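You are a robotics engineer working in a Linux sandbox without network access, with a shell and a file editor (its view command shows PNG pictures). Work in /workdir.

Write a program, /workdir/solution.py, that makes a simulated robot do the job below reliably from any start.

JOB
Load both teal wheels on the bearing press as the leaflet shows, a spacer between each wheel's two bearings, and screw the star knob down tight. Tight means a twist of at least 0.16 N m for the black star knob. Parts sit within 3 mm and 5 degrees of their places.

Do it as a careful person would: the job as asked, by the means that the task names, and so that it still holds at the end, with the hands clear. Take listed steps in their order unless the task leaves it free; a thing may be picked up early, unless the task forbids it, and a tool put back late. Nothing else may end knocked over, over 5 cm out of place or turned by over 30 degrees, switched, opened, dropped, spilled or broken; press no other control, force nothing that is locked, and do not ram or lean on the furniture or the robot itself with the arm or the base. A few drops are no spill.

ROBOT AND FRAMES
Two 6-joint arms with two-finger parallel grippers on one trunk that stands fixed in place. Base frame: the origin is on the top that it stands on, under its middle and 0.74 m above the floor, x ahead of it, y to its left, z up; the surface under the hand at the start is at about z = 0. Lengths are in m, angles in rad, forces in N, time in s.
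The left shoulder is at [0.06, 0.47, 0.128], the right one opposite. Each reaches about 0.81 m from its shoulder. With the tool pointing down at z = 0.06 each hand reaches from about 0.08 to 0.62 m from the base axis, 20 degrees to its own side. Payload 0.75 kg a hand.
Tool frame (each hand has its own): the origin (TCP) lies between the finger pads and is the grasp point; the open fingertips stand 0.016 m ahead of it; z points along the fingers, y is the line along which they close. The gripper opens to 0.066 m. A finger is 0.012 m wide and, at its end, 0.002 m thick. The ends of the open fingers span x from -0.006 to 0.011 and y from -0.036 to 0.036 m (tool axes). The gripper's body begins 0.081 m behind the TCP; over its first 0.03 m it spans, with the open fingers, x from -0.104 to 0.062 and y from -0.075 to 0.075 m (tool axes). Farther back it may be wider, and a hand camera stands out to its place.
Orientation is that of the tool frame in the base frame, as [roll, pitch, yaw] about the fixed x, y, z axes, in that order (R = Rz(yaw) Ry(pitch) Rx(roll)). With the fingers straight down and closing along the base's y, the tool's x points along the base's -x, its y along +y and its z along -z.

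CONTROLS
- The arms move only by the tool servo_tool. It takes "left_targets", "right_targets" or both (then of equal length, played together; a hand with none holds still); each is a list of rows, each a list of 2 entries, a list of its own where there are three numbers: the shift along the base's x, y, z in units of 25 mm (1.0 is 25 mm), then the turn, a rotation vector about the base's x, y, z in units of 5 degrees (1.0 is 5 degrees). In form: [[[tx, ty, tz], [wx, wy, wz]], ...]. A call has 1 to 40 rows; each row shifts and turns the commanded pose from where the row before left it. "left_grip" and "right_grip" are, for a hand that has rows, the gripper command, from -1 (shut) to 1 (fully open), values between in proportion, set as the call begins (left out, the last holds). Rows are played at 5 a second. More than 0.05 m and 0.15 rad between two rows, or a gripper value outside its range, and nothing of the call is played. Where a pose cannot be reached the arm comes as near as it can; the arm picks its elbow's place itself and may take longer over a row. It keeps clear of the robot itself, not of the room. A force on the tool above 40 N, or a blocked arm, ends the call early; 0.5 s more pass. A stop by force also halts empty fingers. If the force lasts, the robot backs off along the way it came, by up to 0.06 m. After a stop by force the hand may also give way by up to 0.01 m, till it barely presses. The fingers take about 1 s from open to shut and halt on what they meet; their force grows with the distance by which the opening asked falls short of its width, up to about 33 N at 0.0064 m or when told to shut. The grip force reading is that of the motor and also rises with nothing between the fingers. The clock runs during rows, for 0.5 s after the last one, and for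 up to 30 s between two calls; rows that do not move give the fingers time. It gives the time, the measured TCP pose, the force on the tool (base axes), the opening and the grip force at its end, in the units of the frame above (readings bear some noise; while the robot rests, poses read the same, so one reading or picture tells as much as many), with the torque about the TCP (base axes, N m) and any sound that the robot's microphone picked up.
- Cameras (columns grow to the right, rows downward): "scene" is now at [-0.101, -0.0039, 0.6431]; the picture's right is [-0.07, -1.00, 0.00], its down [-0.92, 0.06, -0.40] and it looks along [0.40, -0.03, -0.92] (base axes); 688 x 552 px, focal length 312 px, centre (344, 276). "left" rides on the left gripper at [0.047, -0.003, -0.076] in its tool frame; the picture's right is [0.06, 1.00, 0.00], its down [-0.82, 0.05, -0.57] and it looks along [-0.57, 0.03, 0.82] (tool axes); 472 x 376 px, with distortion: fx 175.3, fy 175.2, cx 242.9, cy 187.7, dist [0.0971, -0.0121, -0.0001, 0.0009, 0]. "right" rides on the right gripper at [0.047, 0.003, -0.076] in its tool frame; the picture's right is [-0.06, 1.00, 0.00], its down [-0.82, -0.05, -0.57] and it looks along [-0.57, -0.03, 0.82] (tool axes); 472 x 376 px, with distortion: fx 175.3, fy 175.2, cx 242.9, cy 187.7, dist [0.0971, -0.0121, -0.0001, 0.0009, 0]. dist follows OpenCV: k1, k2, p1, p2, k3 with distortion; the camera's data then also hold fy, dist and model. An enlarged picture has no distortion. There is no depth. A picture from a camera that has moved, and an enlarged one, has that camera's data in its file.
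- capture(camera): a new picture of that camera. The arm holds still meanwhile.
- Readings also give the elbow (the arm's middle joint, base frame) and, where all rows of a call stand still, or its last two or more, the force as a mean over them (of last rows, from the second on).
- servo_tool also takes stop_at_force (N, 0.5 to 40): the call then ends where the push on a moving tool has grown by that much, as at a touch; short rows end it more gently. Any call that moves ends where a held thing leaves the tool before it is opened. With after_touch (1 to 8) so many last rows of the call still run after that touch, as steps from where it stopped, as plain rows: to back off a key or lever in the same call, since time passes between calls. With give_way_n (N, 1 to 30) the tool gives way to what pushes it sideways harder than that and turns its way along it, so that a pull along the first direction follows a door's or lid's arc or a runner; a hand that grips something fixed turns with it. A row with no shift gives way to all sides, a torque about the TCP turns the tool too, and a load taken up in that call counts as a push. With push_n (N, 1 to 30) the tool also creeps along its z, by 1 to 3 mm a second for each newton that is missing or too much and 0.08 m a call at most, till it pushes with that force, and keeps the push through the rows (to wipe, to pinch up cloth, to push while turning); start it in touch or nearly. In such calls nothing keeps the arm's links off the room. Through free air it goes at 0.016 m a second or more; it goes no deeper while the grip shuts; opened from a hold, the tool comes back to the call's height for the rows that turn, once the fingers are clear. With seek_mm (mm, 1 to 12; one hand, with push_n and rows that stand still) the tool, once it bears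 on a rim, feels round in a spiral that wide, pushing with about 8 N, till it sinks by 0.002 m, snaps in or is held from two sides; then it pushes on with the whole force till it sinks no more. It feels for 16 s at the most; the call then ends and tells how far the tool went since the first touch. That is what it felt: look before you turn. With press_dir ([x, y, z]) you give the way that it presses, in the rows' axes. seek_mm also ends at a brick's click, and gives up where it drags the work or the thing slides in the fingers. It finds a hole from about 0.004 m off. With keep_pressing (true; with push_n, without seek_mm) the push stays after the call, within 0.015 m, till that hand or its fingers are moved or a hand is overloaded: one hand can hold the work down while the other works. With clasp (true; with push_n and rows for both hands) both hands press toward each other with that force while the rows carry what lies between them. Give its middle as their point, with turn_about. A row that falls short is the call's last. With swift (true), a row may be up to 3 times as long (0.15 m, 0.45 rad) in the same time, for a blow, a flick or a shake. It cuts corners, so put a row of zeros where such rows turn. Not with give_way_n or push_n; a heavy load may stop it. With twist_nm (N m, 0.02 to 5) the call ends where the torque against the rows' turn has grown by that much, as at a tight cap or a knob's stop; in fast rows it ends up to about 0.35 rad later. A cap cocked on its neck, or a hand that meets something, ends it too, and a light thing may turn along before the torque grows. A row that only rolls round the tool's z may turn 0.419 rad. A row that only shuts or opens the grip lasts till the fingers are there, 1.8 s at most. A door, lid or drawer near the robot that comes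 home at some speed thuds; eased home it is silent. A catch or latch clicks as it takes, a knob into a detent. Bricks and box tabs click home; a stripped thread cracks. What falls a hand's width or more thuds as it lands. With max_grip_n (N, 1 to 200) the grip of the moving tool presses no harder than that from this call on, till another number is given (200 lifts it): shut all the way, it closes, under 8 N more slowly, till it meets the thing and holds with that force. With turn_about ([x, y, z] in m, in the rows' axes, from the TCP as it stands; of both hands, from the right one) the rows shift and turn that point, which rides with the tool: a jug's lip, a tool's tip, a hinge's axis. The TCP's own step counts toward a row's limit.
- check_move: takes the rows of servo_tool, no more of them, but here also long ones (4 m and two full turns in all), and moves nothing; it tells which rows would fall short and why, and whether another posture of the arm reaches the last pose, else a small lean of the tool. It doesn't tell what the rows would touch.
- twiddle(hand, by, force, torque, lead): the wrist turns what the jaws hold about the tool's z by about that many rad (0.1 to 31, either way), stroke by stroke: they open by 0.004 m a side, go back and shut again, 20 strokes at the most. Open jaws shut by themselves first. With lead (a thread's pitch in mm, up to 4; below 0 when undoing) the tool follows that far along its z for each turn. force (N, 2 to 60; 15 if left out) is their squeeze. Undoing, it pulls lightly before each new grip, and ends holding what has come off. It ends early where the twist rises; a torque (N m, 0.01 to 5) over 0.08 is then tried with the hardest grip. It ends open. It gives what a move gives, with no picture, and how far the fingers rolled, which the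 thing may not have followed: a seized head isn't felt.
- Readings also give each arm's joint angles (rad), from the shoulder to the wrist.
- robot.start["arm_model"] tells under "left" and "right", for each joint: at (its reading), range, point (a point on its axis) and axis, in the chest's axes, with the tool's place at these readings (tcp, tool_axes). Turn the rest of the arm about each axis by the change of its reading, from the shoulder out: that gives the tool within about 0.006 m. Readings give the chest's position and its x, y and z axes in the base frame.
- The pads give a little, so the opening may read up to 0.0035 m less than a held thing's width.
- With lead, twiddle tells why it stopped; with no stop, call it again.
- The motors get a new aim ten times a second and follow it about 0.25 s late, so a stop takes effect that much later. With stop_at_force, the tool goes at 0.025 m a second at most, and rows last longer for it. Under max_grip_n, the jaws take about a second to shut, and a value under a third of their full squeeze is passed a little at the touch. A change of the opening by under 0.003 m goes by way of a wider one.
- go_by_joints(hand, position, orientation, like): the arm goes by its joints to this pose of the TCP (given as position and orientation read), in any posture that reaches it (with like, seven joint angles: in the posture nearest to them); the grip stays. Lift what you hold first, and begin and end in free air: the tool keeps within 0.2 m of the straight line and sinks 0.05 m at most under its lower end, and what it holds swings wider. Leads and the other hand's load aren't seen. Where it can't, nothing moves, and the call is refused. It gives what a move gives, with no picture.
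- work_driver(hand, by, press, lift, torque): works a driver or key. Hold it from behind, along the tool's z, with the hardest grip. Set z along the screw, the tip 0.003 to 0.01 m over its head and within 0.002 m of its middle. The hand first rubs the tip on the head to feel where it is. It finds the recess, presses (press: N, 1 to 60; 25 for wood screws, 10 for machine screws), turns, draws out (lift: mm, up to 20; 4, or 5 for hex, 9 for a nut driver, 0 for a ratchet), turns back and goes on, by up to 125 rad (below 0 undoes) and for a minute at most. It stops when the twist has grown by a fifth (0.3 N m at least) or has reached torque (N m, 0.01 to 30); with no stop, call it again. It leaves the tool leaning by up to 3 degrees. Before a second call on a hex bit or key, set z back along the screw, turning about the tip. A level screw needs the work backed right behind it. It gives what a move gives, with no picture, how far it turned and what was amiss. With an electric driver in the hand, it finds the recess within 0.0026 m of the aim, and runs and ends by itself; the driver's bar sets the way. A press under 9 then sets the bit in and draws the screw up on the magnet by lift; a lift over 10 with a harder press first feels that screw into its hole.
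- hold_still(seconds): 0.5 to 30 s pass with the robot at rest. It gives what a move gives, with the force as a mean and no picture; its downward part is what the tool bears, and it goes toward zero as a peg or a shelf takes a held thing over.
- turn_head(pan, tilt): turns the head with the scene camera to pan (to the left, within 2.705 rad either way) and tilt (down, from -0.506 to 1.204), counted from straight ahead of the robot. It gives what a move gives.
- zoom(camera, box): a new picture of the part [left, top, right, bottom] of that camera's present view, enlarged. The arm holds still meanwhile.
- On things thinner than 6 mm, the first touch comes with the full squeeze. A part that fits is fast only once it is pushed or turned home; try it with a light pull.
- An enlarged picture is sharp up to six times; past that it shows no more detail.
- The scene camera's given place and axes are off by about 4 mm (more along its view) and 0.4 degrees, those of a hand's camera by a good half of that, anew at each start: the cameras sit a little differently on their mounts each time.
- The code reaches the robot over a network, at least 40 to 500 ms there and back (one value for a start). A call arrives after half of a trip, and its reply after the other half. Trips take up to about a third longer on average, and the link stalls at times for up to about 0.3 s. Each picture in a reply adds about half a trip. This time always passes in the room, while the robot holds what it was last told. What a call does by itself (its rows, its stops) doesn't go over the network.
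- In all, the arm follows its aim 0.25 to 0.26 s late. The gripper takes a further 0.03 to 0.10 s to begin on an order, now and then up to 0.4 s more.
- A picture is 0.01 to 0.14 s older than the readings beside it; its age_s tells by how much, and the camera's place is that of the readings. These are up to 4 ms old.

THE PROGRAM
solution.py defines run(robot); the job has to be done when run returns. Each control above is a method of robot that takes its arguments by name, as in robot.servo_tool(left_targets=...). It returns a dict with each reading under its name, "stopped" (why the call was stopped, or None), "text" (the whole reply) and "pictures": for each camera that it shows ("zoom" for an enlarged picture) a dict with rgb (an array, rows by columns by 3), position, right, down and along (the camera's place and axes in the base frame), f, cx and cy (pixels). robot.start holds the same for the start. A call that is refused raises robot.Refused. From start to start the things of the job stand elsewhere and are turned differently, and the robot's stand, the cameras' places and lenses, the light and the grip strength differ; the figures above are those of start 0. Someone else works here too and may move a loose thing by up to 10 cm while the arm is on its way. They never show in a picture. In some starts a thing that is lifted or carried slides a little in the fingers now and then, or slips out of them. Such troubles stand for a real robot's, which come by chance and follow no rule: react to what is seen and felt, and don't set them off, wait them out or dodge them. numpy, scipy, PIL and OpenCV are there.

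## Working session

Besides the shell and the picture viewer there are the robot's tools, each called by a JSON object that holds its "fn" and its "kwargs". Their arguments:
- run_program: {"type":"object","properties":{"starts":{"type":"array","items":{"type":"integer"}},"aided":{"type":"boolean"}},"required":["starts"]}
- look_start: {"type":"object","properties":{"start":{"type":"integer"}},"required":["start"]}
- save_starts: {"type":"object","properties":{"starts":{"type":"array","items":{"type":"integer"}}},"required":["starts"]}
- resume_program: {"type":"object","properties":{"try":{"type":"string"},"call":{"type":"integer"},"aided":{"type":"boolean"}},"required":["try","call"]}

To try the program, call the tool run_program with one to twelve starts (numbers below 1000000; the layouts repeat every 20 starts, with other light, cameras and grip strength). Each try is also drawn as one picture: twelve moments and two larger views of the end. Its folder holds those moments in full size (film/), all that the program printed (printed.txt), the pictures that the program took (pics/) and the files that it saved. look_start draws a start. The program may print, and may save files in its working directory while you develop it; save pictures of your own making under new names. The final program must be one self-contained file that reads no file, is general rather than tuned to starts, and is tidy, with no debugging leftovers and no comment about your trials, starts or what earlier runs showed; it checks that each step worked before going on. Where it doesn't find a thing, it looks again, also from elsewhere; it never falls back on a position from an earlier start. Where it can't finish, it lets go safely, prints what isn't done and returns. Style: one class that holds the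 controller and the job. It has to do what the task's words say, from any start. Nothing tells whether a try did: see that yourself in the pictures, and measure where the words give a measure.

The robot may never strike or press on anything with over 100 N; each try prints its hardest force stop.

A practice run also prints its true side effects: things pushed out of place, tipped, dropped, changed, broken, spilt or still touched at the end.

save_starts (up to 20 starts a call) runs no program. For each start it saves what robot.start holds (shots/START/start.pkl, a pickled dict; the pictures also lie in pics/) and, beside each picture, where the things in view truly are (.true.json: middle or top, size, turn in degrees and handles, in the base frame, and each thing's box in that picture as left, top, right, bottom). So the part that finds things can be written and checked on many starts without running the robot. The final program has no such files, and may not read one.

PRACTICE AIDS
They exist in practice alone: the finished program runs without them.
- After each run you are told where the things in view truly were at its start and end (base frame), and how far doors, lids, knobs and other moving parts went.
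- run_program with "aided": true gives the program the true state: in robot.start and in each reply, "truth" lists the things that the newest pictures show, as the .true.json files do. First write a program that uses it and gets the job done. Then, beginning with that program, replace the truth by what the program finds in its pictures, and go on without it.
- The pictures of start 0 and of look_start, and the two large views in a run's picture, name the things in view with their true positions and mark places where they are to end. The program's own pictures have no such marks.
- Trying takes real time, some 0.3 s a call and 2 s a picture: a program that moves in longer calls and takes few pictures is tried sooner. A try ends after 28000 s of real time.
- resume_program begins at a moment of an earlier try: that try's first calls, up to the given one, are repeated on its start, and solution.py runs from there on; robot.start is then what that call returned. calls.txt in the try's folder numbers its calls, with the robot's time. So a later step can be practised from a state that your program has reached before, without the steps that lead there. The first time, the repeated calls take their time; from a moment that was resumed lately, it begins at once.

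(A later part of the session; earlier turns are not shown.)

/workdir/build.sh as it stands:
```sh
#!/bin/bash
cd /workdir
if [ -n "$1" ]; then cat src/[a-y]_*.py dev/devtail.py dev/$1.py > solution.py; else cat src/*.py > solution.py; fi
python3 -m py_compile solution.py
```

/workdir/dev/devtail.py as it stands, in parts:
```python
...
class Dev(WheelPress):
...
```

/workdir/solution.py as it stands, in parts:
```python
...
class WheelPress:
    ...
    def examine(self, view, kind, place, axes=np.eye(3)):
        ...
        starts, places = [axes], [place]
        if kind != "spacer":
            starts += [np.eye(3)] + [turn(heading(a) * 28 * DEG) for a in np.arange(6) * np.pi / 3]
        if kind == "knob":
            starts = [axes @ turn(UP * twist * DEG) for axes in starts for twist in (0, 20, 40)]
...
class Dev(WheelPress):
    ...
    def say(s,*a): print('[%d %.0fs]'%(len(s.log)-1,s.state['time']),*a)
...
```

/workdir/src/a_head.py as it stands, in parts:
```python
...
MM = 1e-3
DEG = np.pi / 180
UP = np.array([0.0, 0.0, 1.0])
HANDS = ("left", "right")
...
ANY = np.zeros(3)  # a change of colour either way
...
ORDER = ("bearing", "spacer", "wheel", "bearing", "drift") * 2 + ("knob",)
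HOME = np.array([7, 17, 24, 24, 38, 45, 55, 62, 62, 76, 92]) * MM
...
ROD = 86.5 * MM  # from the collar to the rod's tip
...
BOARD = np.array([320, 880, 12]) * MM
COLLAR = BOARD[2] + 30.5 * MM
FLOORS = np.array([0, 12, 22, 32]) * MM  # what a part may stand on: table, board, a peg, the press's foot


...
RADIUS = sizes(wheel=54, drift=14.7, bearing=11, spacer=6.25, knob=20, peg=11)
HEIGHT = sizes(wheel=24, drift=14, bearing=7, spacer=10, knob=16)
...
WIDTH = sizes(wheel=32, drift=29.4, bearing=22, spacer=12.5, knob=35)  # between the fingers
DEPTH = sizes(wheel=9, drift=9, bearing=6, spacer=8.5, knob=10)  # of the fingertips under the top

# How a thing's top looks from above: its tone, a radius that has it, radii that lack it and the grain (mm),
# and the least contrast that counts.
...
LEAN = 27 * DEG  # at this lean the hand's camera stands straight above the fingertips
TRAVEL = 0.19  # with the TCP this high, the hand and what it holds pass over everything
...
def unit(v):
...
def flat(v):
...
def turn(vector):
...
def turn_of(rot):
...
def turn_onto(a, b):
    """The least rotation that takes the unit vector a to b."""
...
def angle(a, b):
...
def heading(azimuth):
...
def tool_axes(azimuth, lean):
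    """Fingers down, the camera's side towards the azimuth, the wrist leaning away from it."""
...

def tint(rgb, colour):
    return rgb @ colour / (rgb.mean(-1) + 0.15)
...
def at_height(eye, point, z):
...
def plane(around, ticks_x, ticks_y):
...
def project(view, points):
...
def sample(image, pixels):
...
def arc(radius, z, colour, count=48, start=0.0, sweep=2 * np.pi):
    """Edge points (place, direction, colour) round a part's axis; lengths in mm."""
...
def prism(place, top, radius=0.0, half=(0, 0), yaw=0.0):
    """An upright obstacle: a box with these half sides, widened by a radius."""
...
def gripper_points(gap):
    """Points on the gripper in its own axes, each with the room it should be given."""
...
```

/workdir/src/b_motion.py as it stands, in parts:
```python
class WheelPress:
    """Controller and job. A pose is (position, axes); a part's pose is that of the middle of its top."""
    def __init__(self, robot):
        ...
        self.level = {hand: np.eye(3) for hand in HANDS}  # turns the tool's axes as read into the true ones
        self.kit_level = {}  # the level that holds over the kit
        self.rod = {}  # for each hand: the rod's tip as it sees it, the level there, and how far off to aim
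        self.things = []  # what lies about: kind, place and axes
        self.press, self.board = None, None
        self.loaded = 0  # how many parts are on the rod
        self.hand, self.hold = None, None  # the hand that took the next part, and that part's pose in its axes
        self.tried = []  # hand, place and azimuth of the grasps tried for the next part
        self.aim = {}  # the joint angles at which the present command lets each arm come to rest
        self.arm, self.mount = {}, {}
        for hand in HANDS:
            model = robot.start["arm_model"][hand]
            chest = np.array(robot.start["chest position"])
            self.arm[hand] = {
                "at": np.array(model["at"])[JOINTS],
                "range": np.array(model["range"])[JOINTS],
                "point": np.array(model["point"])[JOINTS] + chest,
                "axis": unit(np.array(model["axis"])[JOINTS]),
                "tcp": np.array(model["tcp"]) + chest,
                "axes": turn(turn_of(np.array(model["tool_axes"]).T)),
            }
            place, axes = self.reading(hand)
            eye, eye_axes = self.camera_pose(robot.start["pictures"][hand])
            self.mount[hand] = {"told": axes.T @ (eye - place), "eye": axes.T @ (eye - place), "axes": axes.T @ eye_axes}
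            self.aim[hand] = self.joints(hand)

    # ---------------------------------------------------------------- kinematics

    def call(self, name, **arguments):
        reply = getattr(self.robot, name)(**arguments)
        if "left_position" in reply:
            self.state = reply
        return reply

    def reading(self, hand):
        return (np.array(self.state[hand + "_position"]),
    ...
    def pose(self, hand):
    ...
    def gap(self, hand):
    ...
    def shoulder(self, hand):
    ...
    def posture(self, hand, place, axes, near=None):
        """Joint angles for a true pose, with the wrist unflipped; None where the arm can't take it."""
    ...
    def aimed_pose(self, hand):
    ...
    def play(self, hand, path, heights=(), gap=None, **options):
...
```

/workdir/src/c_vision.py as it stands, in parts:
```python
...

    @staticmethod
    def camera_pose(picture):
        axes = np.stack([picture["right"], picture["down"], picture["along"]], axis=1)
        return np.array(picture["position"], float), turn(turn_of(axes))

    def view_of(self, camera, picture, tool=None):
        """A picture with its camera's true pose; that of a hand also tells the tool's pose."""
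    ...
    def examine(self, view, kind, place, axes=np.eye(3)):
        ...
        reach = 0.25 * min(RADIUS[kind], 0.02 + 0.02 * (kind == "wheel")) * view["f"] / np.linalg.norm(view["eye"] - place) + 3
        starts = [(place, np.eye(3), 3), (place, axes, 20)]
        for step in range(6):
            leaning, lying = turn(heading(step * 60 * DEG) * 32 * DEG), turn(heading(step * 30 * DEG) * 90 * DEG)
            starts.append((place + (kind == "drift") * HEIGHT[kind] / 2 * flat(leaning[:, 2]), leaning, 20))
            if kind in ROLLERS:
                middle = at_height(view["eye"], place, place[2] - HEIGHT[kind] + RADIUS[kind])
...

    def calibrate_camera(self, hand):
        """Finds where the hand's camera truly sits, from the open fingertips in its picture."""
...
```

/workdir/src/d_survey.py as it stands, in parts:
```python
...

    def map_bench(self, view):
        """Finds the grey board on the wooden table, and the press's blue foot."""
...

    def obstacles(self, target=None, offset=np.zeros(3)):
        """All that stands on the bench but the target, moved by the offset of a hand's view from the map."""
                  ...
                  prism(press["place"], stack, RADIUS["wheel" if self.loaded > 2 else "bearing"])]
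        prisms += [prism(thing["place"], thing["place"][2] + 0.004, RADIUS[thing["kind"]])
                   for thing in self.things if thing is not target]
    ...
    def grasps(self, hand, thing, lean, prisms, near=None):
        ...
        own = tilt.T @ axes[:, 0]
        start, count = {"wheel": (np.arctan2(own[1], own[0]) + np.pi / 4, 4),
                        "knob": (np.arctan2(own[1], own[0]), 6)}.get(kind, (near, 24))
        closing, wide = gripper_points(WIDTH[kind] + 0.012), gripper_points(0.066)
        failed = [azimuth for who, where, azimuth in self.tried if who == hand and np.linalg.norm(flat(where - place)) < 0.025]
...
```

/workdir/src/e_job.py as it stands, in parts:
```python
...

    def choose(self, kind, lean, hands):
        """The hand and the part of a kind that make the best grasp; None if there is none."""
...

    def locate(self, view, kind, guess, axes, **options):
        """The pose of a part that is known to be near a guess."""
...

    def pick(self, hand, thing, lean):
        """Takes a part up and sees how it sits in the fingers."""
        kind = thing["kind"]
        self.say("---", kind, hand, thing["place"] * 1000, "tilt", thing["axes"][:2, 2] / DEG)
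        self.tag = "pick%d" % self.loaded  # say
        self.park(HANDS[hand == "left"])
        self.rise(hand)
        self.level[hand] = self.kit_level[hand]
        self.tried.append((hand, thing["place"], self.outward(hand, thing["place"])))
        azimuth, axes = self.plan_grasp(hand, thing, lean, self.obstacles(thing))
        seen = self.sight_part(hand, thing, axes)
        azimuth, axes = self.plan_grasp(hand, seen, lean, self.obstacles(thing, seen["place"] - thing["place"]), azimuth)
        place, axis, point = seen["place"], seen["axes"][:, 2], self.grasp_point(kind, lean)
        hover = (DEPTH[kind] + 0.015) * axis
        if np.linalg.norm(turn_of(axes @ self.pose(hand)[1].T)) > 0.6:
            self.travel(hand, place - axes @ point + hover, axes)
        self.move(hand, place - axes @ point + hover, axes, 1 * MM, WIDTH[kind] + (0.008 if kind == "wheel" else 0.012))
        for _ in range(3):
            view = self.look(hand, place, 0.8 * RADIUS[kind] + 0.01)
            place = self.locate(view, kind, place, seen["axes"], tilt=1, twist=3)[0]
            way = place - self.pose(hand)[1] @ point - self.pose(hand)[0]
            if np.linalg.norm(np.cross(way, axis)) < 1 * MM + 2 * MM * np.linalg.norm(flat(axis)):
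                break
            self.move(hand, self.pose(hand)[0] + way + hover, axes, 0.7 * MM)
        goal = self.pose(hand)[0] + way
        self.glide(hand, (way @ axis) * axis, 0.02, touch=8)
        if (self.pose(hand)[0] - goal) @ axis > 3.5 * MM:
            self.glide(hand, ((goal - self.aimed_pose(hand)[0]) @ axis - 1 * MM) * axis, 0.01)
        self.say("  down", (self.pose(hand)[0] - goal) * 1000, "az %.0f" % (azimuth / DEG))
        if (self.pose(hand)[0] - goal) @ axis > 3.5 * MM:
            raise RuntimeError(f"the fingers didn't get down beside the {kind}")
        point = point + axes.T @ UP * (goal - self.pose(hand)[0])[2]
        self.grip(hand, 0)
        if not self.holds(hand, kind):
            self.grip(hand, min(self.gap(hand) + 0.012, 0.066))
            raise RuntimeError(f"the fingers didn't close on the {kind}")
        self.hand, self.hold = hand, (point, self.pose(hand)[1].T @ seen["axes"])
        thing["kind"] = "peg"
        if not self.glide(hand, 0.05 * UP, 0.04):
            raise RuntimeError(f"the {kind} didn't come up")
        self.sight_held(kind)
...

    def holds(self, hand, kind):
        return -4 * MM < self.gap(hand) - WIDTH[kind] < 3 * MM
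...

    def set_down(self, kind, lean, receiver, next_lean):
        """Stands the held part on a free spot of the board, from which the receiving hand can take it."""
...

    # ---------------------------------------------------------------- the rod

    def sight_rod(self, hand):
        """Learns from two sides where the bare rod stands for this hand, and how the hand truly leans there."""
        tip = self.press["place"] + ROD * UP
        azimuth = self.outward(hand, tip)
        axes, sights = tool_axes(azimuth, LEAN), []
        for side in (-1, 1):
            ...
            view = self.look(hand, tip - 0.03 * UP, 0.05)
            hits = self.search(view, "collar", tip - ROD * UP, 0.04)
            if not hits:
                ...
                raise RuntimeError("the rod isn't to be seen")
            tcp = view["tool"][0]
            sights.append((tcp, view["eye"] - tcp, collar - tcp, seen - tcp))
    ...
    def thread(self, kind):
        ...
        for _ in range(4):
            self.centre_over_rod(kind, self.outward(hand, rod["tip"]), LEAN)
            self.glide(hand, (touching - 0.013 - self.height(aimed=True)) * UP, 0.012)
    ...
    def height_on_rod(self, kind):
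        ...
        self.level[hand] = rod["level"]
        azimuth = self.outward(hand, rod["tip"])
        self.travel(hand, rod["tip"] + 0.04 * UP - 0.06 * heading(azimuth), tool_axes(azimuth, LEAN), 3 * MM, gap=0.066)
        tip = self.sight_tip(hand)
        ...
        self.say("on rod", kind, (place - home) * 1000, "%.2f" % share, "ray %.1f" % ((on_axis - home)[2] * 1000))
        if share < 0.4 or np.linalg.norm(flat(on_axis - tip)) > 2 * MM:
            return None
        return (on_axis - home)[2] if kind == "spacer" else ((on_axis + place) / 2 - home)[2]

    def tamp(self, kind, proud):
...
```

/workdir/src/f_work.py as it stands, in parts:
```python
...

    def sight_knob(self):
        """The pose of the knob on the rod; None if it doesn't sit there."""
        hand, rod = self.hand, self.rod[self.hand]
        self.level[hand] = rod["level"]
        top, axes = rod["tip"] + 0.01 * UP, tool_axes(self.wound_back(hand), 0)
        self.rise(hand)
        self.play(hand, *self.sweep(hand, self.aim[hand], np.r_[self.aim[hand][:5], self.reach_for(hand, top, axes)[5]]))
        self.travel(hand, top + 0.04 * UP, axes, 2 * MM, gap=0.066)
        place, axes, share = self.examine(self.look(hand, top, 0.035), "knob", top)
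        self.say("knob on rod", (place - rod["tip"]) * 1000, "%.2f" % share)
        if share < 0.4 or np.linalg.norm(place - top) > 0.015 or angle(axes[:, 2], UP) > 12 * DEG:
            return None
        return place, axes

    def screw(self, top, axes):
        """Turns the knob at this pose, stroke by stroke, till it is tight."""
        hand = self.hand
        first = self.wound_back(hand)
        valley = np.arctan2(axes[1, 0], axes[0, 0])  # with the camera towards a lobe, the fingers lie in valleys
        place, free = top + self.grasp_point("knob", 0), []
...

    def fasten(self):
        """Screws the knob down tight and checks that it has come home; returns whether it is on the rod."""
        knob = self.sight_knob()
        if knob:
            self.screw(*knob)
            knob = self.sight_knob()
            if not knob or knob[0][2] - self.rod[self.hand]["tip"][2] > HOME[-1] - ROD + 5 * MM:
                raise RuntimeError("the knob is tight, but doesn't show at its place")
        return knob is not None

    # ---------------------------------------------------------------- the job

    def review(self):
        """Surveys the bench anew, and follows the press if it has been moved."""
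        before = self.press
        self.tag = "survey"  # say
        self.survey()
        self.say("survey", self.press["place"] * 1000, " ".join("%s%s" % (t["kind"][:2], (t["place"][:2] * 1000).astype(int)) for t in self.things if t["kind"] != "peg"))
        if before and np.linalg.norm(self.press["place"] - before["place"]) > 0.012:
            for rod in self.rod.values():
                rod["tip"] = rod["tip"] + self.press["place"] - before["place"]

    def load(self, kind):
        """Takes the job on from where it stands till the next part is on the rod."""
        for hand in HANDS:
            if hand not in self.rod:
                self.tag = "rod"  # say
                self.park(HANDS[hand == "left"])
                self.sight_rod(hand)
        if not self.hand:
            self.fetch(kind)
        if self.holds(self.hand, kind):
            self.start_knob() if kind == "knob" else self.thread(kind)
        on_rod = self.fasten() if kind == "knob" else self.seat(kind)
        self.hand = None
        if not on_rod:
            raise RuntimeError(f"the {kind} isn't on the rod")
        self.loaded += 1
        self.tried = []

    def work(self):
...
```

View /workdir/m.png

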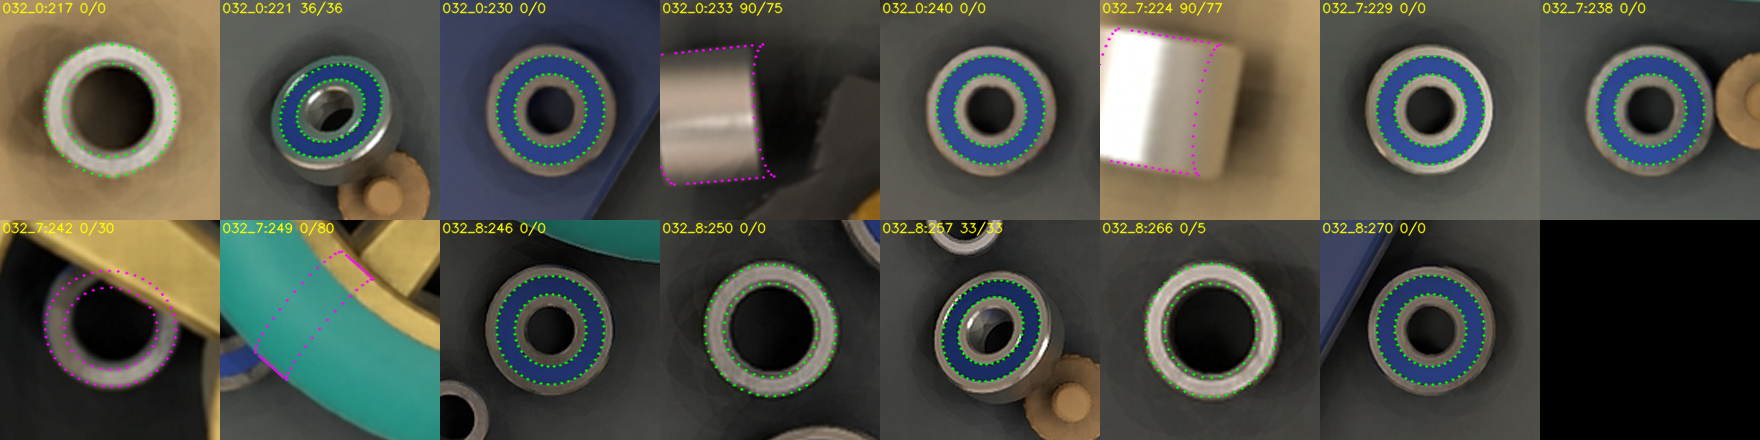

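```bash
cd /workdir && rm -rf src_old && cp -r src src_old && python3 - <<'E'
def sub(f,a,b,n=1):
    s=open(f).read(); assert s.count(a)>=1,(f,a); open(f,'w').write(s.replace(a,b) if n==0 else s.replace(a,b,n))
def between(f,a,b,new):
    s=open(f).read(); i=s.index(a); j=s.index(b,i) if b else len(s); open(f,'w').write(s[:i]+new+s[j:])

# ---- head
sub('src/a_head.py','''FLOORS = np.array([0, 12, 22, 32]) * MM  # what a part may stand on: table, board, a peg, the press's foot
''','''FOOT = BOARD[2] + 16 * MM  # the top of the press's foot
PEG = BOARD[2] + 10 * MM  # the shoulder of a peg
''')
sub('src/a_head.py','''def tint(rgb''','''def on_side(axes):
    return abs(axes[2, 2]) < 0.5


def stood_up(axes):
    return turn_onto(axes[:, 2], UP) @ axes


def tint(rgb''')

# ---- init
between('src/b_motion.py','        self.kit_level = {}','        self.aim = {}','''        self.kit_level = dict(self.level)  # the level that holds over the kit
        self.rod = {}  # for each hand: the rod's tip as it sees it, the level there, and how far off to aim
        self.things = []  # what lies about: kind, place and axes
        self.phantoms = []  # places where the scene camera showed a part, but a closer look didn't
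        self.press, self.board = None, None
        self.loaded = 0  # how many parts are on the rod
        self.hand, self.hold = None, None  # the hand that took the next part, and that part's pose in its axes
        self.left_at = None  # where that part was dropped or set down
        self.tried = []  # hand, place and azimuth of the grasps tried for it
        self.troubles = 0  # how often this step has failed
''')

# ---- vision
sub('src/c_vision.py','''            starts.append((place + (kind == "drift") * HEIGHT[kind] / 2 * flat(leaning[:, 2]), leaning, 20))
''','''            if kind != "spacer":
                starts.append((place + (kind == "drift") * HEIGHT[kind] / 2 * flat(leaning[:, 2]), leaning, 20))
''')
sub('src/c_vision.py','''starts = [(place, np.eye(3), 3), (place, axes, 20)]''','''starts = [(place, np.eye(3), 3), (place, axes, 3 if kind == "spacer" else 20)]''')
sub('src/c_vision.py','''    def calibrate_camera(''','''    @staticmethod
    def colour_at(view, place, radius):
        """The middling colour on a level circle round a place; the radius in mm."""
        return np.median(sample(view["image"], project(view, place + arc(radius, 0, ANY)[None, :, :3]))[0], axis=0)

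    def calibrate_camera(''')

# ---- survey
between('src/d_survey.py','        self.things = []\n','    def map_bench','''        self.things = []
        for _, _, kind, place, view in sorted(hits, key=lambda hit: hit[:2]):
            if (self.hides(self.press["place"], 0.065 if self.loaded > 2 else 0.02, view["eye"], place)
                    or not self.on_bench(place)
                    or any(np.linalg.norm(flat(place - other["place"])) < RADIUS[other["kind"]] + 0.008
                           for other in self.things)):
                continue
            axes = np.eye(3)
            if not self.missing(kind) or any(np.linalg.norm(flat(place - other)) < 0.015 for other in self.phantoms):
                kind = "peg"
            elif kind in ("drift", "knob"):
                found, seen, share = self.examine(view, kind, place)
                if share < 0.45:
                    continue
                if not on_side(seen):
                    place, axes = at_height(view["eye"], found, place[2]), seen
            self.things.append({"kind": kind, "place": place, "axes": axes})

    def missing(self, kind):
        """Whether more parts of a kind are still to be loaded than are on the map."""
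        return ORDER[self.loaded:].count(kind) > sum(thing["kind"] == kind for thing in self.things)

    def on_bench(self, place):
        return abs(place[1]) < 0.485 and place[0] < self.board[0] + BOARD[0] / 2 - 0.015

    @staticmethod
    def hides(collar, radius, eye, place):
        """Whether the line of sight to a place passes the rod within a radius."""
        return any(np.linalg.norm(at_height(eye, place, collar[2] + rise) - collar - rise * UP) < radius
                   for rise in np.linspace(0, ROD, 12))

''')
between('src/d_survey.py','    def obstacles(','        prisms += [prism(thing["place"]','''    def floors(self):
        """What a part may lie on besides the table: the board, the press's foot and the wheels on the rod."""
        press = self.press
        wheels = [prism(press["place"], COLLAR + top, RADIUS["wheel"])
                  for kind, top in zip(ORDER[:self.loaded], HOME) if kind == "wheel"]
        return [prism(self.board, BOARD[2], half=BOARD[:2] / 2),
                prism(press["place"], FOOT, half=press["half"], yaw=press["yaw"])] + wheels

    def floor_at(self, place):
        return max([0] + [floor[2] for floor in self.floors() if self.crowding(flat(place)[None], 0, np.array([floor]))])

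    def obstacles(self, target=None, offset=np.zeros(3)):
        """All that stands on the bench but the target, moved by the offset of a hand's view from the map."""
        collar = self.press["place"]
        prisms = self.floors() + [prism(self.board + [BOARD[0] / 2 + 0.11, 0, 0], 0.27, half=(0.1, 0.22)),
                                  prism(collar, COLLAR + ROD, 0.006),
                                  prism(collar, COLLAR + np.r_[0, HOME][self.loaded], RADIUS["drift"])]
''')
sub('src/d_survey.py','''        start, count = {"wheel": (np.arctan2(own[1], own[0]) + np.pi / 4, 4),
                        "knob": (np.arctan2(own[1], own[0]), 6)}.get(kind, (near, 24))
''','''        own = np.arctan2(own[1], own[0])
        start, count = {"wheel": (own + np.pi / 4, 4), "knob": (own, 6)}.get(kind, (own, 2) if "lying" in thing else (near, 24))
''')

# ---- picking
between('src/e_job.py','    def choose(','    def locate(','''    def choose(self, things, lean, hands):
        """The hand, the thing and the lean that make the best grasp; None if there is none."""
        choices = [(next(self.grasps(hand, thing, lean, self.obstacles(thing)), [np.inf])[0], hand, thing, lean)
                   for thing in things for hand in hands]
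        cost, *choice = min(choices, key=lambda choice: choice[0], default=[np.inf])
        return choice if cost < np.inf else None

    def reaches_rod(self, hand, lean):
        tip = self.press["place"] + ROD * UP
        beyond = 0.012 * unit(flat(tip - self.shoulder(hand)))
        return self.posture(hand, np.r_[(tip + beyond)[:2], TRAVEL], tool_axes(self.outward(hand, tip), lean)) is not None

    def offset(self, hand):
        """How far from its place on the map a hand sees the press."""
        return self.rod[hand]["tip"] - self.press["place"] - ROD * UP if hand in self.rod else np.zeros(3)

    def recognise(self, hand, view, kind, place, axes=np.eye(3)):
        """The loose part of a kind that a hand's picture shows at a place; None if there is none.
        One on its side is given as if it stood, with its x along its true axis, for a grasp across its middle."""
        place, axes, share = self.examine(view, kind, place, axes)
        offset, eye = self.offset(hand), view["eye"]
        middle = place - HEIGHT[kind] / 2 * axes[:, 2]
        if share < 0.5 or self.hides(self.press["place"] + offset, 0.01, eye, middle):
            return None
        floor = self.floor_at(middle - offset) + offset[2]
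        if on_side(axes):
            middle = at_height(eye, middle, floor + RADIUS[kind])
            colour = self.colour_at(view, middle, 2)
            if share < 0.62 or kind != "drift" and np.ptp(colour) > 0.35 * colour.max():
                return None
            return {"kind": kind, "place": middle + (DEPTH[kind] - GIRTH) * UP, "lying": True,
                    "axes": turn(UP * np.arctan2(axes[1, 2], axes[0, 2]))}
        if kind == "spacer":
            # It is too small to tell its distance well by its size, so what it stands on gives its height.
            on_peg = floor - offset[2] < PEG and place[2] - HEIGHT[kind] - offset[2] > PEG - 7 * MM
            place, axes = at_height(eye, place, (PEG + offset[2] if on_peg else floor) + HEIGHT[kind]), np.eye(3)
            self.say("  spacer on peg", on_peg, "size says %.1f" % ((middle[2] - HEIGHT[kind] / 2 - offset[2]) * 1000))
        return {"kind": kind, "place": place, "axes": axes}

    def hunt(self, kind):
        """Looks for a part from above with the hands' cameras, first where it was last had, and puts it on the map."""
        collar = self.press["place"]
        last = collar if self.left_at is None else self.left_at
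        cells = plane(np.zeros(3), (0.13, 0.27, 0.41), np.arange(-0.42, 0.43, 0.14)).reshape(-1, 3)
        spots = [flat(last), flat(collar), *sorted(cells, key=lambda cell: np.linalg.norm(cell - last))]
        self.tag = "hunt"  # say
        for spot, floor in zip(spots, [BOARD[2], self.floor_at(collar)] + [BOARD[2]] * len(cells)):
            guess = {"kind": kind, "place": spot + (floor + HEIGHT[kind]) * UP, "axes": np.eye(3)}
            hand = min(HANDS, key=lambda hand: np.linalg.norm(spot - self.shoulder(hand)))
            self.take_over(hand)
            tool = self.lookdown(hand, spot)
            if tool is None:
                continue
            view = self.look(hand, guess["place"], 0.1)
            for place, _ in self.clues(view, kind, guess["place"], 0.08)[:6]:
                if not self.on_bench(place) or any(
                        other["kind"] not in ("peg", "wheel" if kind != "wheel" else "")
                        and np.linalg.norm(flat(place - other["place"] - self.offset(hand))) < RADIUS[other["kind"]] + 0.005
                        for other in self.things):
                    continue
                thing = self.recognise(hand, self.look(hand, place, 0.015 + RADIUS[kind]), kind, place)
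                if thing:
                    self.say("FOUND", thing)
                    self.things = [other for other in self.things if other["kind"] != "peg"
                                   or np.linalg.norm(flat(thing["place"] - other["place"])) > RADIUS[kind]] + [thing]
                    return True
        return False

    def lookdown(self, hand, spot):
        """Brings a hand's camera high over a spot; returns None if the arm can't get there."""
        for side in (0, 1, -1, 2, -2):
            azimuth = self.outward(hand, spot) + 0.9 * side
            place, tool = flat(spot - 0.05 * heading(azimuth)) + (TRAVEL + 0.01) * UP, tool_axes(azimuth, LEAN)
            joints = self.posture(hand, place, tool)
            wide = gripper_points(0.066)
            if (joints is not None and not self.crowding(place + wide[:, :3] @ tool.T, wide[:, 3], self.obstacles())
                    and self.allowed(hand, [joints])):
                self.travel(hand, place, tool, gap=0.066)
                return tool
        return None

    def take_over(self, hand):
        """Gets the other hand out of the way, and this one ready to work over the kit."""
        self.park(HANDS[hand == "left"])
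        self.rise(hand)
        self.level[hand] = self.kit_level[hand]

    def candidates(self, kind):
        """The parts to choose from: the one that was dropped or set down, else all of the kind."""
        if self.missing(kind) and (self.left_at is not None or not any(thing["kind"] == kind for thing in self.things)):
            if not self.hunt(kind):
                raise RuntimeError(f"a {kind} is nowhere to be seen")
        things = [thing for thing in self.things if thing["kind"] == kind]
        if self.left_at is None:
            return things
        return [min(things, key=lambda thing: np.linalg.norm(flat(thing["place"] - self.left_at)))]

    def held_lean(self):
        """The lean of the tool at which the held part would stand upright."""
        axis = self.hold[1][:, 2]
        return np.arctan2(axis[0], -axis[2])

    def fetch(self, kind):
        """Gets a part upright into a hand that reaches the rod. One that lay on its side, is in the wrong
        hand or keeps failing is stood on the board and taken anew."""
        lean = 0 if kind == "knob" else LEAN
        able = [hand for hand in self.rod if self.reaches_rod(hand, lean)]
        if not able:
            raise RuntimeError("no hand reaches the rod")
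        failing = self.troubles % 3 == 2
        for _ in range(3):
            if not self.hand:
                things = self.candidates(kind)
                choice = not failing and self.choose(things, lean, able) or self.choose(things, LEAN, HANDS)
                if not choice:
                    raise RuntimeError(f"no {kind} is in reach")
                self.pick(*choice)
            if self.hand in able and abs(self.held_lean() - lean) < 12 * DEG and not failing:
                return
            self.set_down(kind, able[0], lean)
            failing = False
        raise RuntimeError(f"the {kind} doesn't come to sit well in the fingers")

    def sight_part(self, hand, thing, tool):
        """Looks at a part from above; returns it as the hand sees it."""
        kind, guess = thing["kind"], thing["place"]
        self.travel(hand, self.lookout(thing, tool), tool, 4 * MM, gap=0.066)
        view = self.look(hand, guess, 0.035 + RADIUS[kind])
        hits = []
        for top in (guess[2], *(np.array([0, BOARD[2], PEG]) + HEIGHT[kind])):
            around = at_height(np.array(self.scene["position"]), guess, top)
            hits += [(score / (1 + (np.linalg.norm(place - around) / 0.025) ** 2), place)
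                     for place, score in self.clues(view, kind, around, 0.03)]
        places = [place for _, place in sorted(hits, key=lambda hit: -hit[0])[:4]] + [guess]
        seen = next(filter(None, (self.recognise(hand, view, kind, place, thing["axes"]) for place in places)), None)
        if not seen:
            self.phantoms.append(guess)
            raise RuntimeError(f"the {kind} isn't where it was")
        place, axes = seen["place"], seen["axes"]
        slant = angle(axes[:, 2], UP)
        if kind in ("bearing", "wheel") and slant < 5 * DEG and "lying" not in seen:
            righting, tcp = turn_onto(axes[:, 2], UP), view["tool"][0]
            self.level[hand] = self.kit_level[hand] = righting @ self.level[hand]
            place, axes, view = tcp + righting @ (place - tcp), np.eye(3), self.view_of(hand, view["picture"])
        elif slant < {"wheel": 0, "knob": 9}.get(kind, 16) * DEG:  # nothing on the bench is low enough for less
            axes = stood_up(axes)
        if kind == "wheel":
            axes = turn_onto(UP, axes[:, 2]) @ turn(UP * self.spoke_azimuth(view, place))
        return dict(seen, place=place, axes=axes)

''')
between('src/e_job.py','    def pick(','    def holds(','''    def pick(self, hand, thing, lean):
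        """Takes a part up and sees how it sits in the fingers."""
        kind = thing["kind"]
        self.say("---", kind, hand, thing["place"] * 1000, "tilt", thing["axes"][:2, 2] / DEG)
        self.tag = "pick%d" % self.loaded  # say
        self.take_over(hand)
        try:
            seen, (azimuth, axes) = thing, self.plan_grasp(hand, thing, lean, self.obstacles(thing))
            for _ in range(3):
                seen = self.sight_part(hand, seen, axes)
                azimuth, axes = self.plan_grasp(hand, seen, lean, self.obstacles(thing, seen["place"] - thing["place"]), azimuth)
                if np.linalg.norm(turn_of(axes @ self.pose(hand)[1].T)) < 0.6:
                    break
            else:
                raise RuntimeError(f"the looks at the {kind} don't agree")
        except RuntimeError:
            self.tried.append((hand, thing["place"], self.outward(hand, thing["place"])))
            raise
        self.tried.append((hand, thing["place"], azimuth))
        self.say("  az %.0f" % (azimuth / DEG), "lying" in seen)
        point = self.straddle(hand, seen, axes, self.grasp_point(kind, lean))
        self.grip(hand, 0)
        if not self.holds(hand, kind):
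            self.grip(hand, min(self.gap(hand) + 0.012, 0.066))
            raise RuntimeError(f"the fingers didn't close on the {kind}")
        self.hand, self.hold = hand, (point, self.pose(hand)[1].T @ seen["axes"])
        if "lying" in seen:
            across = tool_axes(0, lean - 90 * DEG).T
            self.hold = point - (DEPTH[kind] - GIRTH) * self.hold[1][:, 2] + HEIGHT[kind] / 2 * across[:, 2], across
        thing["kind"] = "peg"
        if not self.glide(hand, 0.05 * UP, 0.04):
            raise RuntimeError(f"the {kind} didn't come up")
        if "lying" not in seen:
            self.sight_held(kind)
        self.say("held", (self.hold[0] - self.grasp_point(kind, lean)) * 1000, (tool_axes(0, lean) @ self.hold[1])[:2, 2] / DEG, "%.1f" % (self.gap(hand) * 1000))

    def straddle(self, hand, thing, axes, point):
        """Lowers the open fingers beside a part, for its top to come to a point of the tool; returns where it came."""
        kind, place, axis = thing["kind"], thing["place"], thing["axes"][:, 2]
        hover = (DEPTH[kind] + 0.015) * axis
        self.move(hand, place - axes @ point + hover, axes, 1 * MM, WIDTH[kind] + (0.008 if kind == "wheel" else 0.012))
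        for _ in range(3):
            if "lying" not in thing:
                view = self.look(hand, place, 0.8 * RADIUS[kind] + 0.01)
                place = self.locate(view, kind, place, thing["axes"], tilt=1, twist=3)[0]
            way = place - self.pose(hand)[1] @ point - self.pose(hand)[0]
            if np.linalg.norm(np.cross(way, axis)) < 1 * MM + 2 * MM * np.linalg.norm(flat(axis)):
                break
            self.move(hand, self.pose(hand)[0] + way + hover, axes, 0.7 * MM)
        goal = place - self.pose(hand)[1] @ point
        self.glide(hand, ((goal - self.pose(hand)[0]) @ axis) * axis, 0.02, touch=8)
        if (self.pose(hand)[0] - goal) @ axis > 3.5 * MM:
            self.glide(hand, ((goal - self.aimed_pose(hand)[0]) @ axis - 1 * MM) * axis, 0.01)
        self.say("  down", (self.pose(hand)[0] - goal) * 1000)
        if (self.pose(hand)[0] - goal) @ axis > 3.5 * MM:
            raise RuntimeError(f"the fingers didn't get down beside the {kind}")
        return point + axes.T @ UP * (goal - self.pose(hand)[0])[2]

''')
between('src/e_job.py','    def set_down(','    # ---------------------------------------------------------------- the rod','''    def set_down(self, kind, receiver, next_lean):
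        """Stands the held part on a free spot of the board, from which the receiving hand can take it.
        One that was taken up on its side is turned far enough to settle on its end."""
        hand, prisms = self.hand, self.obstacles()
        lean = np.clip(self.held_lean(), -33 * DEG, LEAN)
        self.take_over(hand)
        self.tag = "set"  # say
        middle = self.board + [-0.05, 0.3 * self.shoulder(receiver)[1], 0]
        spots = plane(self.board, np.arange(-0.135, 0.1, 0.025), np.arange(-0.35, 0.36, 0.025)).reshape(-1, 3)
        free = [{"kind": kind, "place": spot + HEIGHT[kind] * UP, "axes": np.eye(3)}
                for spot in sorted(spots, key=lambda spot: np.linalg.norm(spot - middle))
                if not self.crowding(spot[None], RADIUS[kind] + 0.02, prisms[prisms[:, 2] > BOARD[2]])]
        thing = min(free[:80:2], key=lambda thing: sum(next(self.grasps(who, thing, how, prisms), [np.inf])[0]
                                                       for who, how in ((hand, lean), (receiver, next_lean))))
        axes = self.plan_grasp(hand, thing, lean, prisms)[1]
        self.say("SET DOWN", thing["place"] * 1000, "lean %.0f" % (lean / DEG))
        self.travel(hand, thing["place"] + self.offset(hand) * UP - axes @ self.hold[0] + 0.018 * UP, axes, 3 * MM)
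        self.glide(hand, -0.024 * UP, 0.01, touch=8)
        thing["axes"] = stood_up(self.pose(hand)[1] @ self.hold[1])
        self.grip(hand, WIDTH[kind] + 0.012)
        self.hand, self.left_at = None, thing["place"]
        self.things.append(thing)
        self.rise(hand)

''')
sub('src/a_head.py','''# of the fingertips under the top
''','''# of the fingertips under the top
GIRTH = 3 * MM  # of the fingertips under the axis of a part on its side
''')
sub('src/e_job.py','''        azimuth = self.outward(hand, tip)
        axes, sights''','''        azimuth = self.outward(hand, tip) + self.sidestep()
        axes, sights''')
between('src/e_job.py','            hits = self.search(view, "collar"','            tcp = view["tool"][0]','''            rods = []
            for guess, _ in self.search(view, "collar", tip - ROD * UP, 0.04)[:3]:
                collar, _, share = self.fit(view, "collar", guess, np.eye(3), loose=(10, 10, 10), tilt=1)
                seen, clarity = self.find_tip(view, collar + ROD * UP, 0.018)
                rods += [(share + clarity, collar, seen)] * bool(share > 0.5 and clarity > 0.3)
            if not rods:
                raise RuntimeError("the rod isn't to be seen")
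            _, collar, seen = max(rods, key=lambda rod: rod[0])
''')
sub('src/e_job.py','''    def sight_rod(self, hand):''','''    def sidestep(self):
        """By how much to change the side from which the rod is looked at, after a failure."""
        return (0, 0.35, -0.35)[self.troubles % 3]

    def sight_rod(self, hand):''')
sub('src/e_job.py','''        azimuth = self.outward(hand, rod["tip"])
        self.travel(hand, rod["tip"] + 0.04''','''        azimuth = self.outward(hand, rod["tip"]) + self.sidestep()
        self.travel(hand, rod["tip"] + 0.04''')
sub('src/e_job.py','''self.centre_over_rod(kind, self.outward(hand, rod["tip"]), LEAN)''','''self.centre_over_rod(kind, self.outward(hand, rod["tip"]) + self.sidestep(), LEAN)''')

# ---- knob and job
between('src/f_work.py','    def sight_knob(','    def screw(','''    def sight_knob(self):
        """The pose of the knob on the rod and whether it is home; None if it doesn't sit there."""
        hand, rod = self.hand, self.rod[self.hand]
        self.level[hand] = rod["level"]
        top, axes = rod["tip"] + 0.01 * UP, tool_axes(self.wound_back(hand) - abs(self.sidestep()), 0)
        self.rise(hand)
        self.play(hand, *self.sweep(hand, self.aim[hand], np.r_[self.aim[hand][:5], self.reach_for(hand, top, axes)[5]]))
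        self.travel(hand, top + 0.04 * UP, axes, 2 * MM, gap=0.066)
        view = self.look(hand, top, 0.035)
        place, axes, share = self.examine(view, "knob", top)
        self.say("knob on rod", (place - rod["tip"]) * 1000, "%.2f" % share)
        if share < 0.4 or np.linalg.norm(place - top) > 0.015 or angle(axes[:, 2], UP) > 12 * DEG:
            return None
        # Seen from aside, the rod's bright end shows in the hole only once the knob is down.
        end, face = self.colour_at(view, place - (HOME[-1] - ROD) * UP, 1.5), self.colour_at(view, place, 9)
        self.say("  end/face", end.mean(), face.mean())
        return place, axes, end.mean() > 1.4 * face.mean()

''')
between('src/f_work.py','    def fasten(',None,'''    def fasten(self):
        """Screws the knob down tight and checks that it has come home; returns whether it is on the rod."""
        knob = self.sight_knob()
        if knob:
            self.screw(*knob[:2])
            knob = self.sight_knob()
            if not (knob and knob[2]):
                raise RuntimeError("the knob is tight, but doesn't show at its place")
        return knob is not None

    # ---------------------------------------------------------------- the job

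    def review(self):
        """Surveys the bench anew, and follows the press if it has been moved."""
        before = self.press
        self.tag = "survey"  # say
        self.survey()
        self.say("survey", self.press["place"] * 1000, " ".join("%s%s" % (t["kind"][:2], (t["place"][:2] * 1000).astype(int)) for t in self.things if t["kind"] != "peg"))
        if before and np.linalg.norm(self.press["place"] - before["place"]) > 0.008:
            for rod in self.rod.values():
                rod["tip"] = rod["tip"] + self.press["place"] - before["place"]
        for hand in HANDS:
            if not self.loaded and hand not in self.rod and self.reaches_rod(hand, LEAN):
                self.tag = "rod"  # say
                self.take_over(hand)
                self.sight_rod(hand)

    def finish(self, kind):
        """Sees to it that the part just let go of is home; returns whether it is on the rod at all."""
        return self.hand in self.rod and (self.fasten() if kind == "knob" else self.seat(kind))

    def load(self, kind):
        """Takes the job on from where it stands till the next part is home."""
        if self.hand and not self.holds(self.hand, kind):
            if self.finish(kind):
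                return
            self.hand = None
        self.fetch(kind)
        if kind == "knob":
            self.start_knob()
        else:
            self.thread(kind)
        if not self.finish(kind):
            raise RuntimeError(f"the {kind} isn't on the rod")

    def attempt(self, action, *arguments):
        """Runs an action; tells what went wrong, if anything, and returns whether it went through."""
        try:
            action(*arguments)
            return True
        except (RuntimeError, ValueError, self.robot.Refused) as trouble:
            print(f"Step {self.loaded + 1}: {trouble}.")
            self.say("TROUBLE", trouble)
            return False

    def let_go(self):
        """Puts down what is still held, and takes the hands clear."""
        if self.hand and self.holds(self.hand, ORDER[self.loaded]):
            self.attempt(self.set_down, ORDER[self.loaded], self.hand, LEAN)
        for hand in HANDS:
            self.attempt(self.park, hand)

    def work(self):
        while self.loaded < len(ORDER) and self.troubles < 9:
            mapped = (self.loaded and not self.troubles) or self.attempt(self.review)
            if mapped and self.attempt(self.load, ORDER[self.loaded]):
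                self.loaded += 1
                self.hand, self.left_at, self.tried, self.phantoms, self.troubles = None, None, [], [], 0
            else:
                self.troubles += 1
                if self.hand and self.left_at is None and not self.holds(self.hand, ORDER[self.loaded]):
                    self.left_at = self.pose(self.hand)[0]
        self.let_go()
        if self.loaded < len(ORDER):
            print("Not done: " + ", ".join(ORDER[self.loaded:]) + " still to be put on, and the knob to be tightened.")
        else:
            print("Both wheels are loaded and the knob is tight.")
''')
E
cat > src/z_run.py <<'E'


def run(robot):
    WheelPress(robot).work()
E
./build.sh x8; grep -n FLOORS solution.py
```

```text
(no output)
```

```bash
cd /workdir && python3 - <<'E'
def sub(f,a,b,n=1):
    s=open(f).read(); assert s.count(a)>=1,(f,a); open(f,'w').write(s.replace(a,b) if n==0 else s.replace(a,b,n))
sub('src/e_job.py','''        self.hand, self.hold = hand, (point, self.pose(hand)[1].T @ seen["axes"])
''','''        self.hand, self.hold, self.left_at = hand, (point, self.pose(hand)[1].T @ seen["axes"]), None
''')
sub('src/e_job.py','''        if share < 0.4 or np.linalg.norm(flat(on_axis - tip)) > 2 * MM:
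            return None
        return (on_axis - home)[2] if kind == "spacer" else ((on_axis + place) / 2 - home)[2]
''','''        proud = ((on_axis if kind == "spacer" else (on_axis + place) / 2) - home)[2]
        return proud if share > 0.4 and np.linalg.norm(flat(on_axis - tip)) < 2 * MM and proud > -6 * MM else None
''')
E
cat > dev/x12.py <<'E'
P_DROP=0.6
def experiment(g):
    rng=np.random.default_rng(int(g.state['left_position'][0]*1e4)+SEED)
    plan={i:int(rng.choice([1,2,2,3,3,3,4,5,6])) for i in range(11) if rng.random()<P_DROP}
    st={'n':None}
    play,fetch=Dev.play,Dev.fetch
    def f(s,kind):
        fetch(s,kind); st['n']=plan.pop(s.loaded,None)
    def p(s,hand,path,heights=(),gap=None,**o):
        if st['n'] is not None and hand==s.hand:
            st['n']-=1
            if st['n']<=0:
                st['n']=None
                k=len(path)//3
                if k: play(s,hand,path[:k],heights[:k])
                play(s,hand,path[k:k+3],heights[k:k+3],0.066); s.grip(hand,0)
                s.say('DROP',ORDER[s.loaded],s.pose(hand)[0]*1000)
                return False
        return play(s,hand,path,heights,gap,**o)
    Dev.play,Dev.fetch=p,f
    g.work(); g.say('END',g.loaded)
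SEED=0
E
./build.sh x12
```

```text
(no output)
```

{"fn": "run_program", "kwargs": {"starts": [1,2,14,17]}}

```text
start 1: the program ran to its end; ended at 2133 s after 1464 calls; force stops 0; side effects: none; picture: runs/033_start1/film.png
truly, at the start (base frame, m): bearing press middle [0.237, -0.008, 0.071], turned -79.0 degrees; blue sealed bearing middle [0.206, 0.11, 0.026], turned -90.0 degrees; bearing spacer middle [0.206, 0.23, 0.027], turned -90.0 degrees; teal stunt wheel middle [0.331, 0.19, 0.042], turned -90.0 degrees; blue sealed bearing middle [0.206, 0.17, 0.026], turned -90.0 degrees; red press drift middle [0.135, 0.233, 0.007], turned 144.0 degrees; blue sealed bearing middle [0.206, -0.15, 0.026], turned -90.0 degrees; bearing spacer middle [0.206, -0.27, 0.027], turned -90.0 degrees; teal stunt wheel middle [0.331, -0.23, 0.042], turned -90.0 degrees; blue sealed bearing middle [0.206, -0.21, 0.026], turned -90.0 degrees; red press drift middle [0.13, -0.175, 0.007], turned -73.0 degrees; black star knob middle [0.281, -0.34, 0.026], turned -90.0 degrees; wheel press kit board middle [0.311, -0.02, 0.018], turned -90.0 degrees; wheel press leaflet middle [0.588, -0.046, 0.133], turned -90.0 degrees
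truly, at the end (base frame, m): bearing press middle [0.237, -0.008, 0.071], turned -79.0 degrees; blue sealed bearing middle [0.237, -0.008, 0.083], turned -79.0 degrees; bearing spacer middle [0.237, -0.008, 0.092], turned -97.0 degrees; teal stunt wheel middle [0.237, -0.008, 0.092], turned -57.0 degrees; blue sealed bearing middle [0.237, -0.008, 0.062], turned -56.0 degrees; red press drift middle [0.135, 0.233, 0.007], turned 144.0 degrees; blue sealed bearing middle [0.224, -0.032, 0.039], turned 137.0 degrees; bearing spacer middle [0.237, -0.008, 0.054], turned -49.0 degrees; teal stunt wheel middle [0.237, -0.008, 0.054], turned -47.0 degrees; blue sealed bearing middle [0.237, -0.008, 0.045], turned -79.0 degrees; black star knob middle [0.281, -0.34, 0.026], turned -90.0 degrees; lube dropper middle [0.326, 0.51, 0.039], turned 90.0 degrees; paste pot middle [0.226, 0.515, 0.021], turned -100.0 degrees; teal stunt peg middle [0.416, 0.51, 0.025], turned 90.0 degrees; threadlock dropper middle [0.326, -0.56, 0.039], turned 90.0 degrees; purple stunt peg middle [0.416, -0.56, 0.025], turned 90.0 degrees
ot done: bearing, drift, knob still to be put on, and the knob to be tightened.
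[1464 2133s] END 8

start 2: the program ran to its end; ended at 1612 s after 982 calls; force stops 0; side effects: none; picture: runs/033_start2/film.png
truly, at the start (base frame, m): bearing press middle [0.317, 0.037, 0.071], turned -131.0 degrees; blue sealed bearing middle [0.256, 0.16, 0.026], turned -90.0 degrees; bearing spacer middle [0.256, 0.28, 0.027], turned -90.0 degrees; teal stunt wheel middle [0.381, 0.24, 0.042], turned -90.0 degrees; blue sealed bearing middle [0.256, 0.22, 0.026], turned -90.0 degrees; red press drift middle [0.16, 0.267, 0.007], turned 42.0 degrees; blue sealed bearing middle [0.256, -0.1, 0.026], turned -90.0 degrees; bearing spacer middle [0.256, -0.22, 0.027], turned -90.0 degrees; teal stunt wheel middle [0.381, -0.18, 0.042], turned -90.0 degrees; blue sealed bearing middle [0.256, -0.16, 0.026], turned -90.0 degrees; red press drift middle [0.277, -0.362, 0.019], turned -135.0 degrees; black star knob middle [0.331, -0.29, 0.026], turned -90.0 degrees; wheel press kit board middle [0.361, 0.03, 0.018], turned -90.0 degrees; wheel press leaflet middle [0.635, 0.09, 0.133], turned -90.0 degrees
truly, at the end (base frame, m): bearing press middle [0.317, 0.037, 0.071], turned -131.0 degrees; blue sealed bearing middle [0.256, 0.16, 0.026], turned -90.0 degrees; bearing spacer middle [0.317, 0.037, 0.054], turned -106.0 degrees; teal stunt wheel middle [0.288, 0.053, 0.078], turned -32.0 degrees; blue sealed bearing middle [0.317, 0.037, 0.046], turned -100.0 degrees; red press drift middle [0.16, 0.267, 0.007], turned 42.0 degrees; blue sealed bearing middle [0.256, -0.1, 0.026], turned -90.0 degrees; bearing spacer middle [0.256, -0.22, 0.027], turned -90.0 degrees; teal stunt wheel middle [0.381, -0.18, 0.042], turned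 -90.0 degrees; blue sealed bearing middle [0.256, -0.16, 0.026], turned -90.0 degrees; red press drift middle [0.277, -0.362, 0.019], turned -135.0 degrees; black star knob middle [0.331, -0.29, 0.026], turned -90.0 degrees; threadlock dropper middle [0.376, -0.51, 0.039], turned 90.0 degrees; lube dropper middle [0.376, 0.56, 0.039], turned 90.0 degrees; grease pot middle [0.276, -0.505, 0.023], turned -100.0 degrees; paste pot middle [0.276, 0.565, 0.021], turned -100.0 degrees
r, wheel, bearing, drift, knob still to be put on, and the knob to be tightened.
[982 1612s] END 2

start 14: the program ran to its end; ended at 1198 s after 639 calls; force stops 0; side effects: none; picture: runs/033_start14/film.png
truly, at the start (base frame, m): bearing press middle [0.237, 0.004, 0.071], turned -90.0 degrees; blue sealed bearing middle [0.191, 0.134, 0.026], turned -90.0 degrees; bearing spacer middle [0.191, 0.254, 0.027], turned -90.0 degrees; teal stunt wheel middle [0.316, 0.214, 0.042], turned -90.0 degrees; blue sealed bearing middle [0.191, 0.194, 0.026], turned -90.0 degrees; red press drift middle [0.275, 0.116, 0.019], turned -28.0 degrees; blue sealed bearing middle [0.192, -0.126, 0.026], turned -90.0 degrees; bearing spacer middle [0.192, -0.246, 0.027], turned -90.0 degrees; teal stunt wheel middle [0.317, -0.206, 0.042], turned -90.0 degrees; blue sealed bearing middle [0.192, -0.186, 0.026], turned -90.0 degrees; red press drift middle [0.129, -0.241, 0.015], turned -39.0 degrees; black star knob middle [0.284, -0.326, 0.022], turned -71.0 degrees; wheel press kit board middle [0.297, 0.004, 0.018], turned -90.0 degrees; wheel press leaflet middle [0.584, 0.025, 0.133], turned -88.0 degrees; threadlock dropper middle [0.326, -0.51, 0.039], turned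 90.0 degrees
truly, at the end (base frame, m): bearing press middle [0.237, 0.004, 0.071], turned -90.0 degrees; blue sealed bearing middle [0.191, 0.134, 0.026], turned -90.0 degrees; bearing spacer middle [0.191, 0.254, 0.027], turned -90.0 degrees; teal stunt wheel middle [0.237, 0.004, 0.054], turned 116.0 degrees; blue sealed bearing middle [0.237, 0.004, 0.046], turned -115.0 degrees; red press drift middle [0.275, 0.116, 0.019], turned -28.0 degrees; blue sealed bearing middle [0.202, -0.123, 0.023], turned -85.0 degrees; bearing spacer middle [0.237, 0.004, 0.054], turned 3.0 degrees; teal stunt wheel middle [0.317, -0.206, 0.042], turned -90.0 degrees; blue sealed bearing middle [0.212, -0.002, 0.039], turned -78.0 degrees; red press drift middle [0.129, -0.241, 0.014], turned -39.0 degrees; black star knob middle [0.284, -0.326, 0.022], turned -71.0 degrees; threadlock dropper middle [0.326, -0.51, 0.039], turned 90.0 degrees; grease pot middle [0.226, -0.505, 0.023], turned -100.0 degrees; purple stunt peg middle [0.416, -0.51, 0.025], turned 90.0 degrees; lube dropper middle [0.326, 0.56, 0.039], turned 90.0 degrees
r, wheel, bearing, drift, knob still to be put on, and the knob to be tightened.
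[639 1198s] END 3

start 17: the program ran to its end; ended at 788 s after 502 calls; force stops 0; side effects: none; picture: runs/033_start17/film.png
truly, at the start (base frame, m): bearing press middle [0.297, 0.011, 0.071], turned -90.0 degrees; blue sealed bearing middle [0.251, 0.14, 0.026], turned -90.0 degrees; bearing spacer middle [0.25, 0.26, 0.027], turned -90.0 degrees; teal stunt wheel middle [0.375, 0.221, 0.042], turned -90.0 degrees; blue sealed bearing middle [0.25, 0.2, 0.026], turned -90.0 degrees; red press drift middle [0.41, 0.076, 0.019], turned 98.0 degrees; blue sealed bearing middle [0.253, -0.12, 0.026], turned -90.0 degrees; bearing spacer middle [0.254, -0.24, 0.027], turned -90.0 degrees; teal stunt wheel middle [0.379, -0.199, 0.042], turned -90.0 degrees; blue sealed bearing middle [0.253, -0.18, 0.026], turned -90.0 degrees; red press drift middle [0.382, -0.043, 0.019], turned -105.0 degrees; black star knob middle [0.342, -0.324, 0.022], turned 162.0 degrees; wheel press kit board middle [0.357, 0.011, 0.018], turned -90.0 degrees; wheel press leaflet middle [0.632, 0.124, 0.133], turned -89.0 degrees
truly, at the end (base frame, m): bearing press middle [0.297, 0.011, 0.071], turned -90.0 degrees; blue sealed bearing middle [0.251, 0.14, 0.026], turned -90.0 degrees; bearing spacer middle [0.297, 0.011, 0.054], turned -67.0 degrees; teal stunt wheel middle [0.297, 0.011, 0.054], turned 147.0 degrees; blue sealed bearing middle [0.297, 0.011, 0.046], turned -101.0 degrees; red press drift middle [0.41, 0.076, 0.019], turned 98.0 degrees; blue sealed bearing middle [0.253, -0.12, 0.026], turned -90.0 degrees; bearing spacer middle [0.254, -0.24, 0.027], turned -90.0 degrees; teal stunt wheel middle [0.379, -0.199, 0.042],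 turned -90.0 degrees; blue sealed bearing middle [0.281, -0.008, 0.039], turned -45.0 degrees; red press drift middle [0.382, -0.043, 0.019], turned -105.0 degrees; black star knob middle [0.342, -0.324, 0.022], turned 162.0 degrees; threadlock dropper middle [0.376, -0.51, 0.039], turned 90.0 degrees; grease pot middle [0.276, -0.505, 0.023], turned -100.0 degrees; lube dropper middle [0.376, 0.56, 0.039], turned 90.0 degrees; paste pot middle [0.276, 0.565, 0.021], turned -100.0 degrees
er, wheel, bearing, drift, knob still to be put on, and the knob to be tightened.
[502 788s] END 3
```

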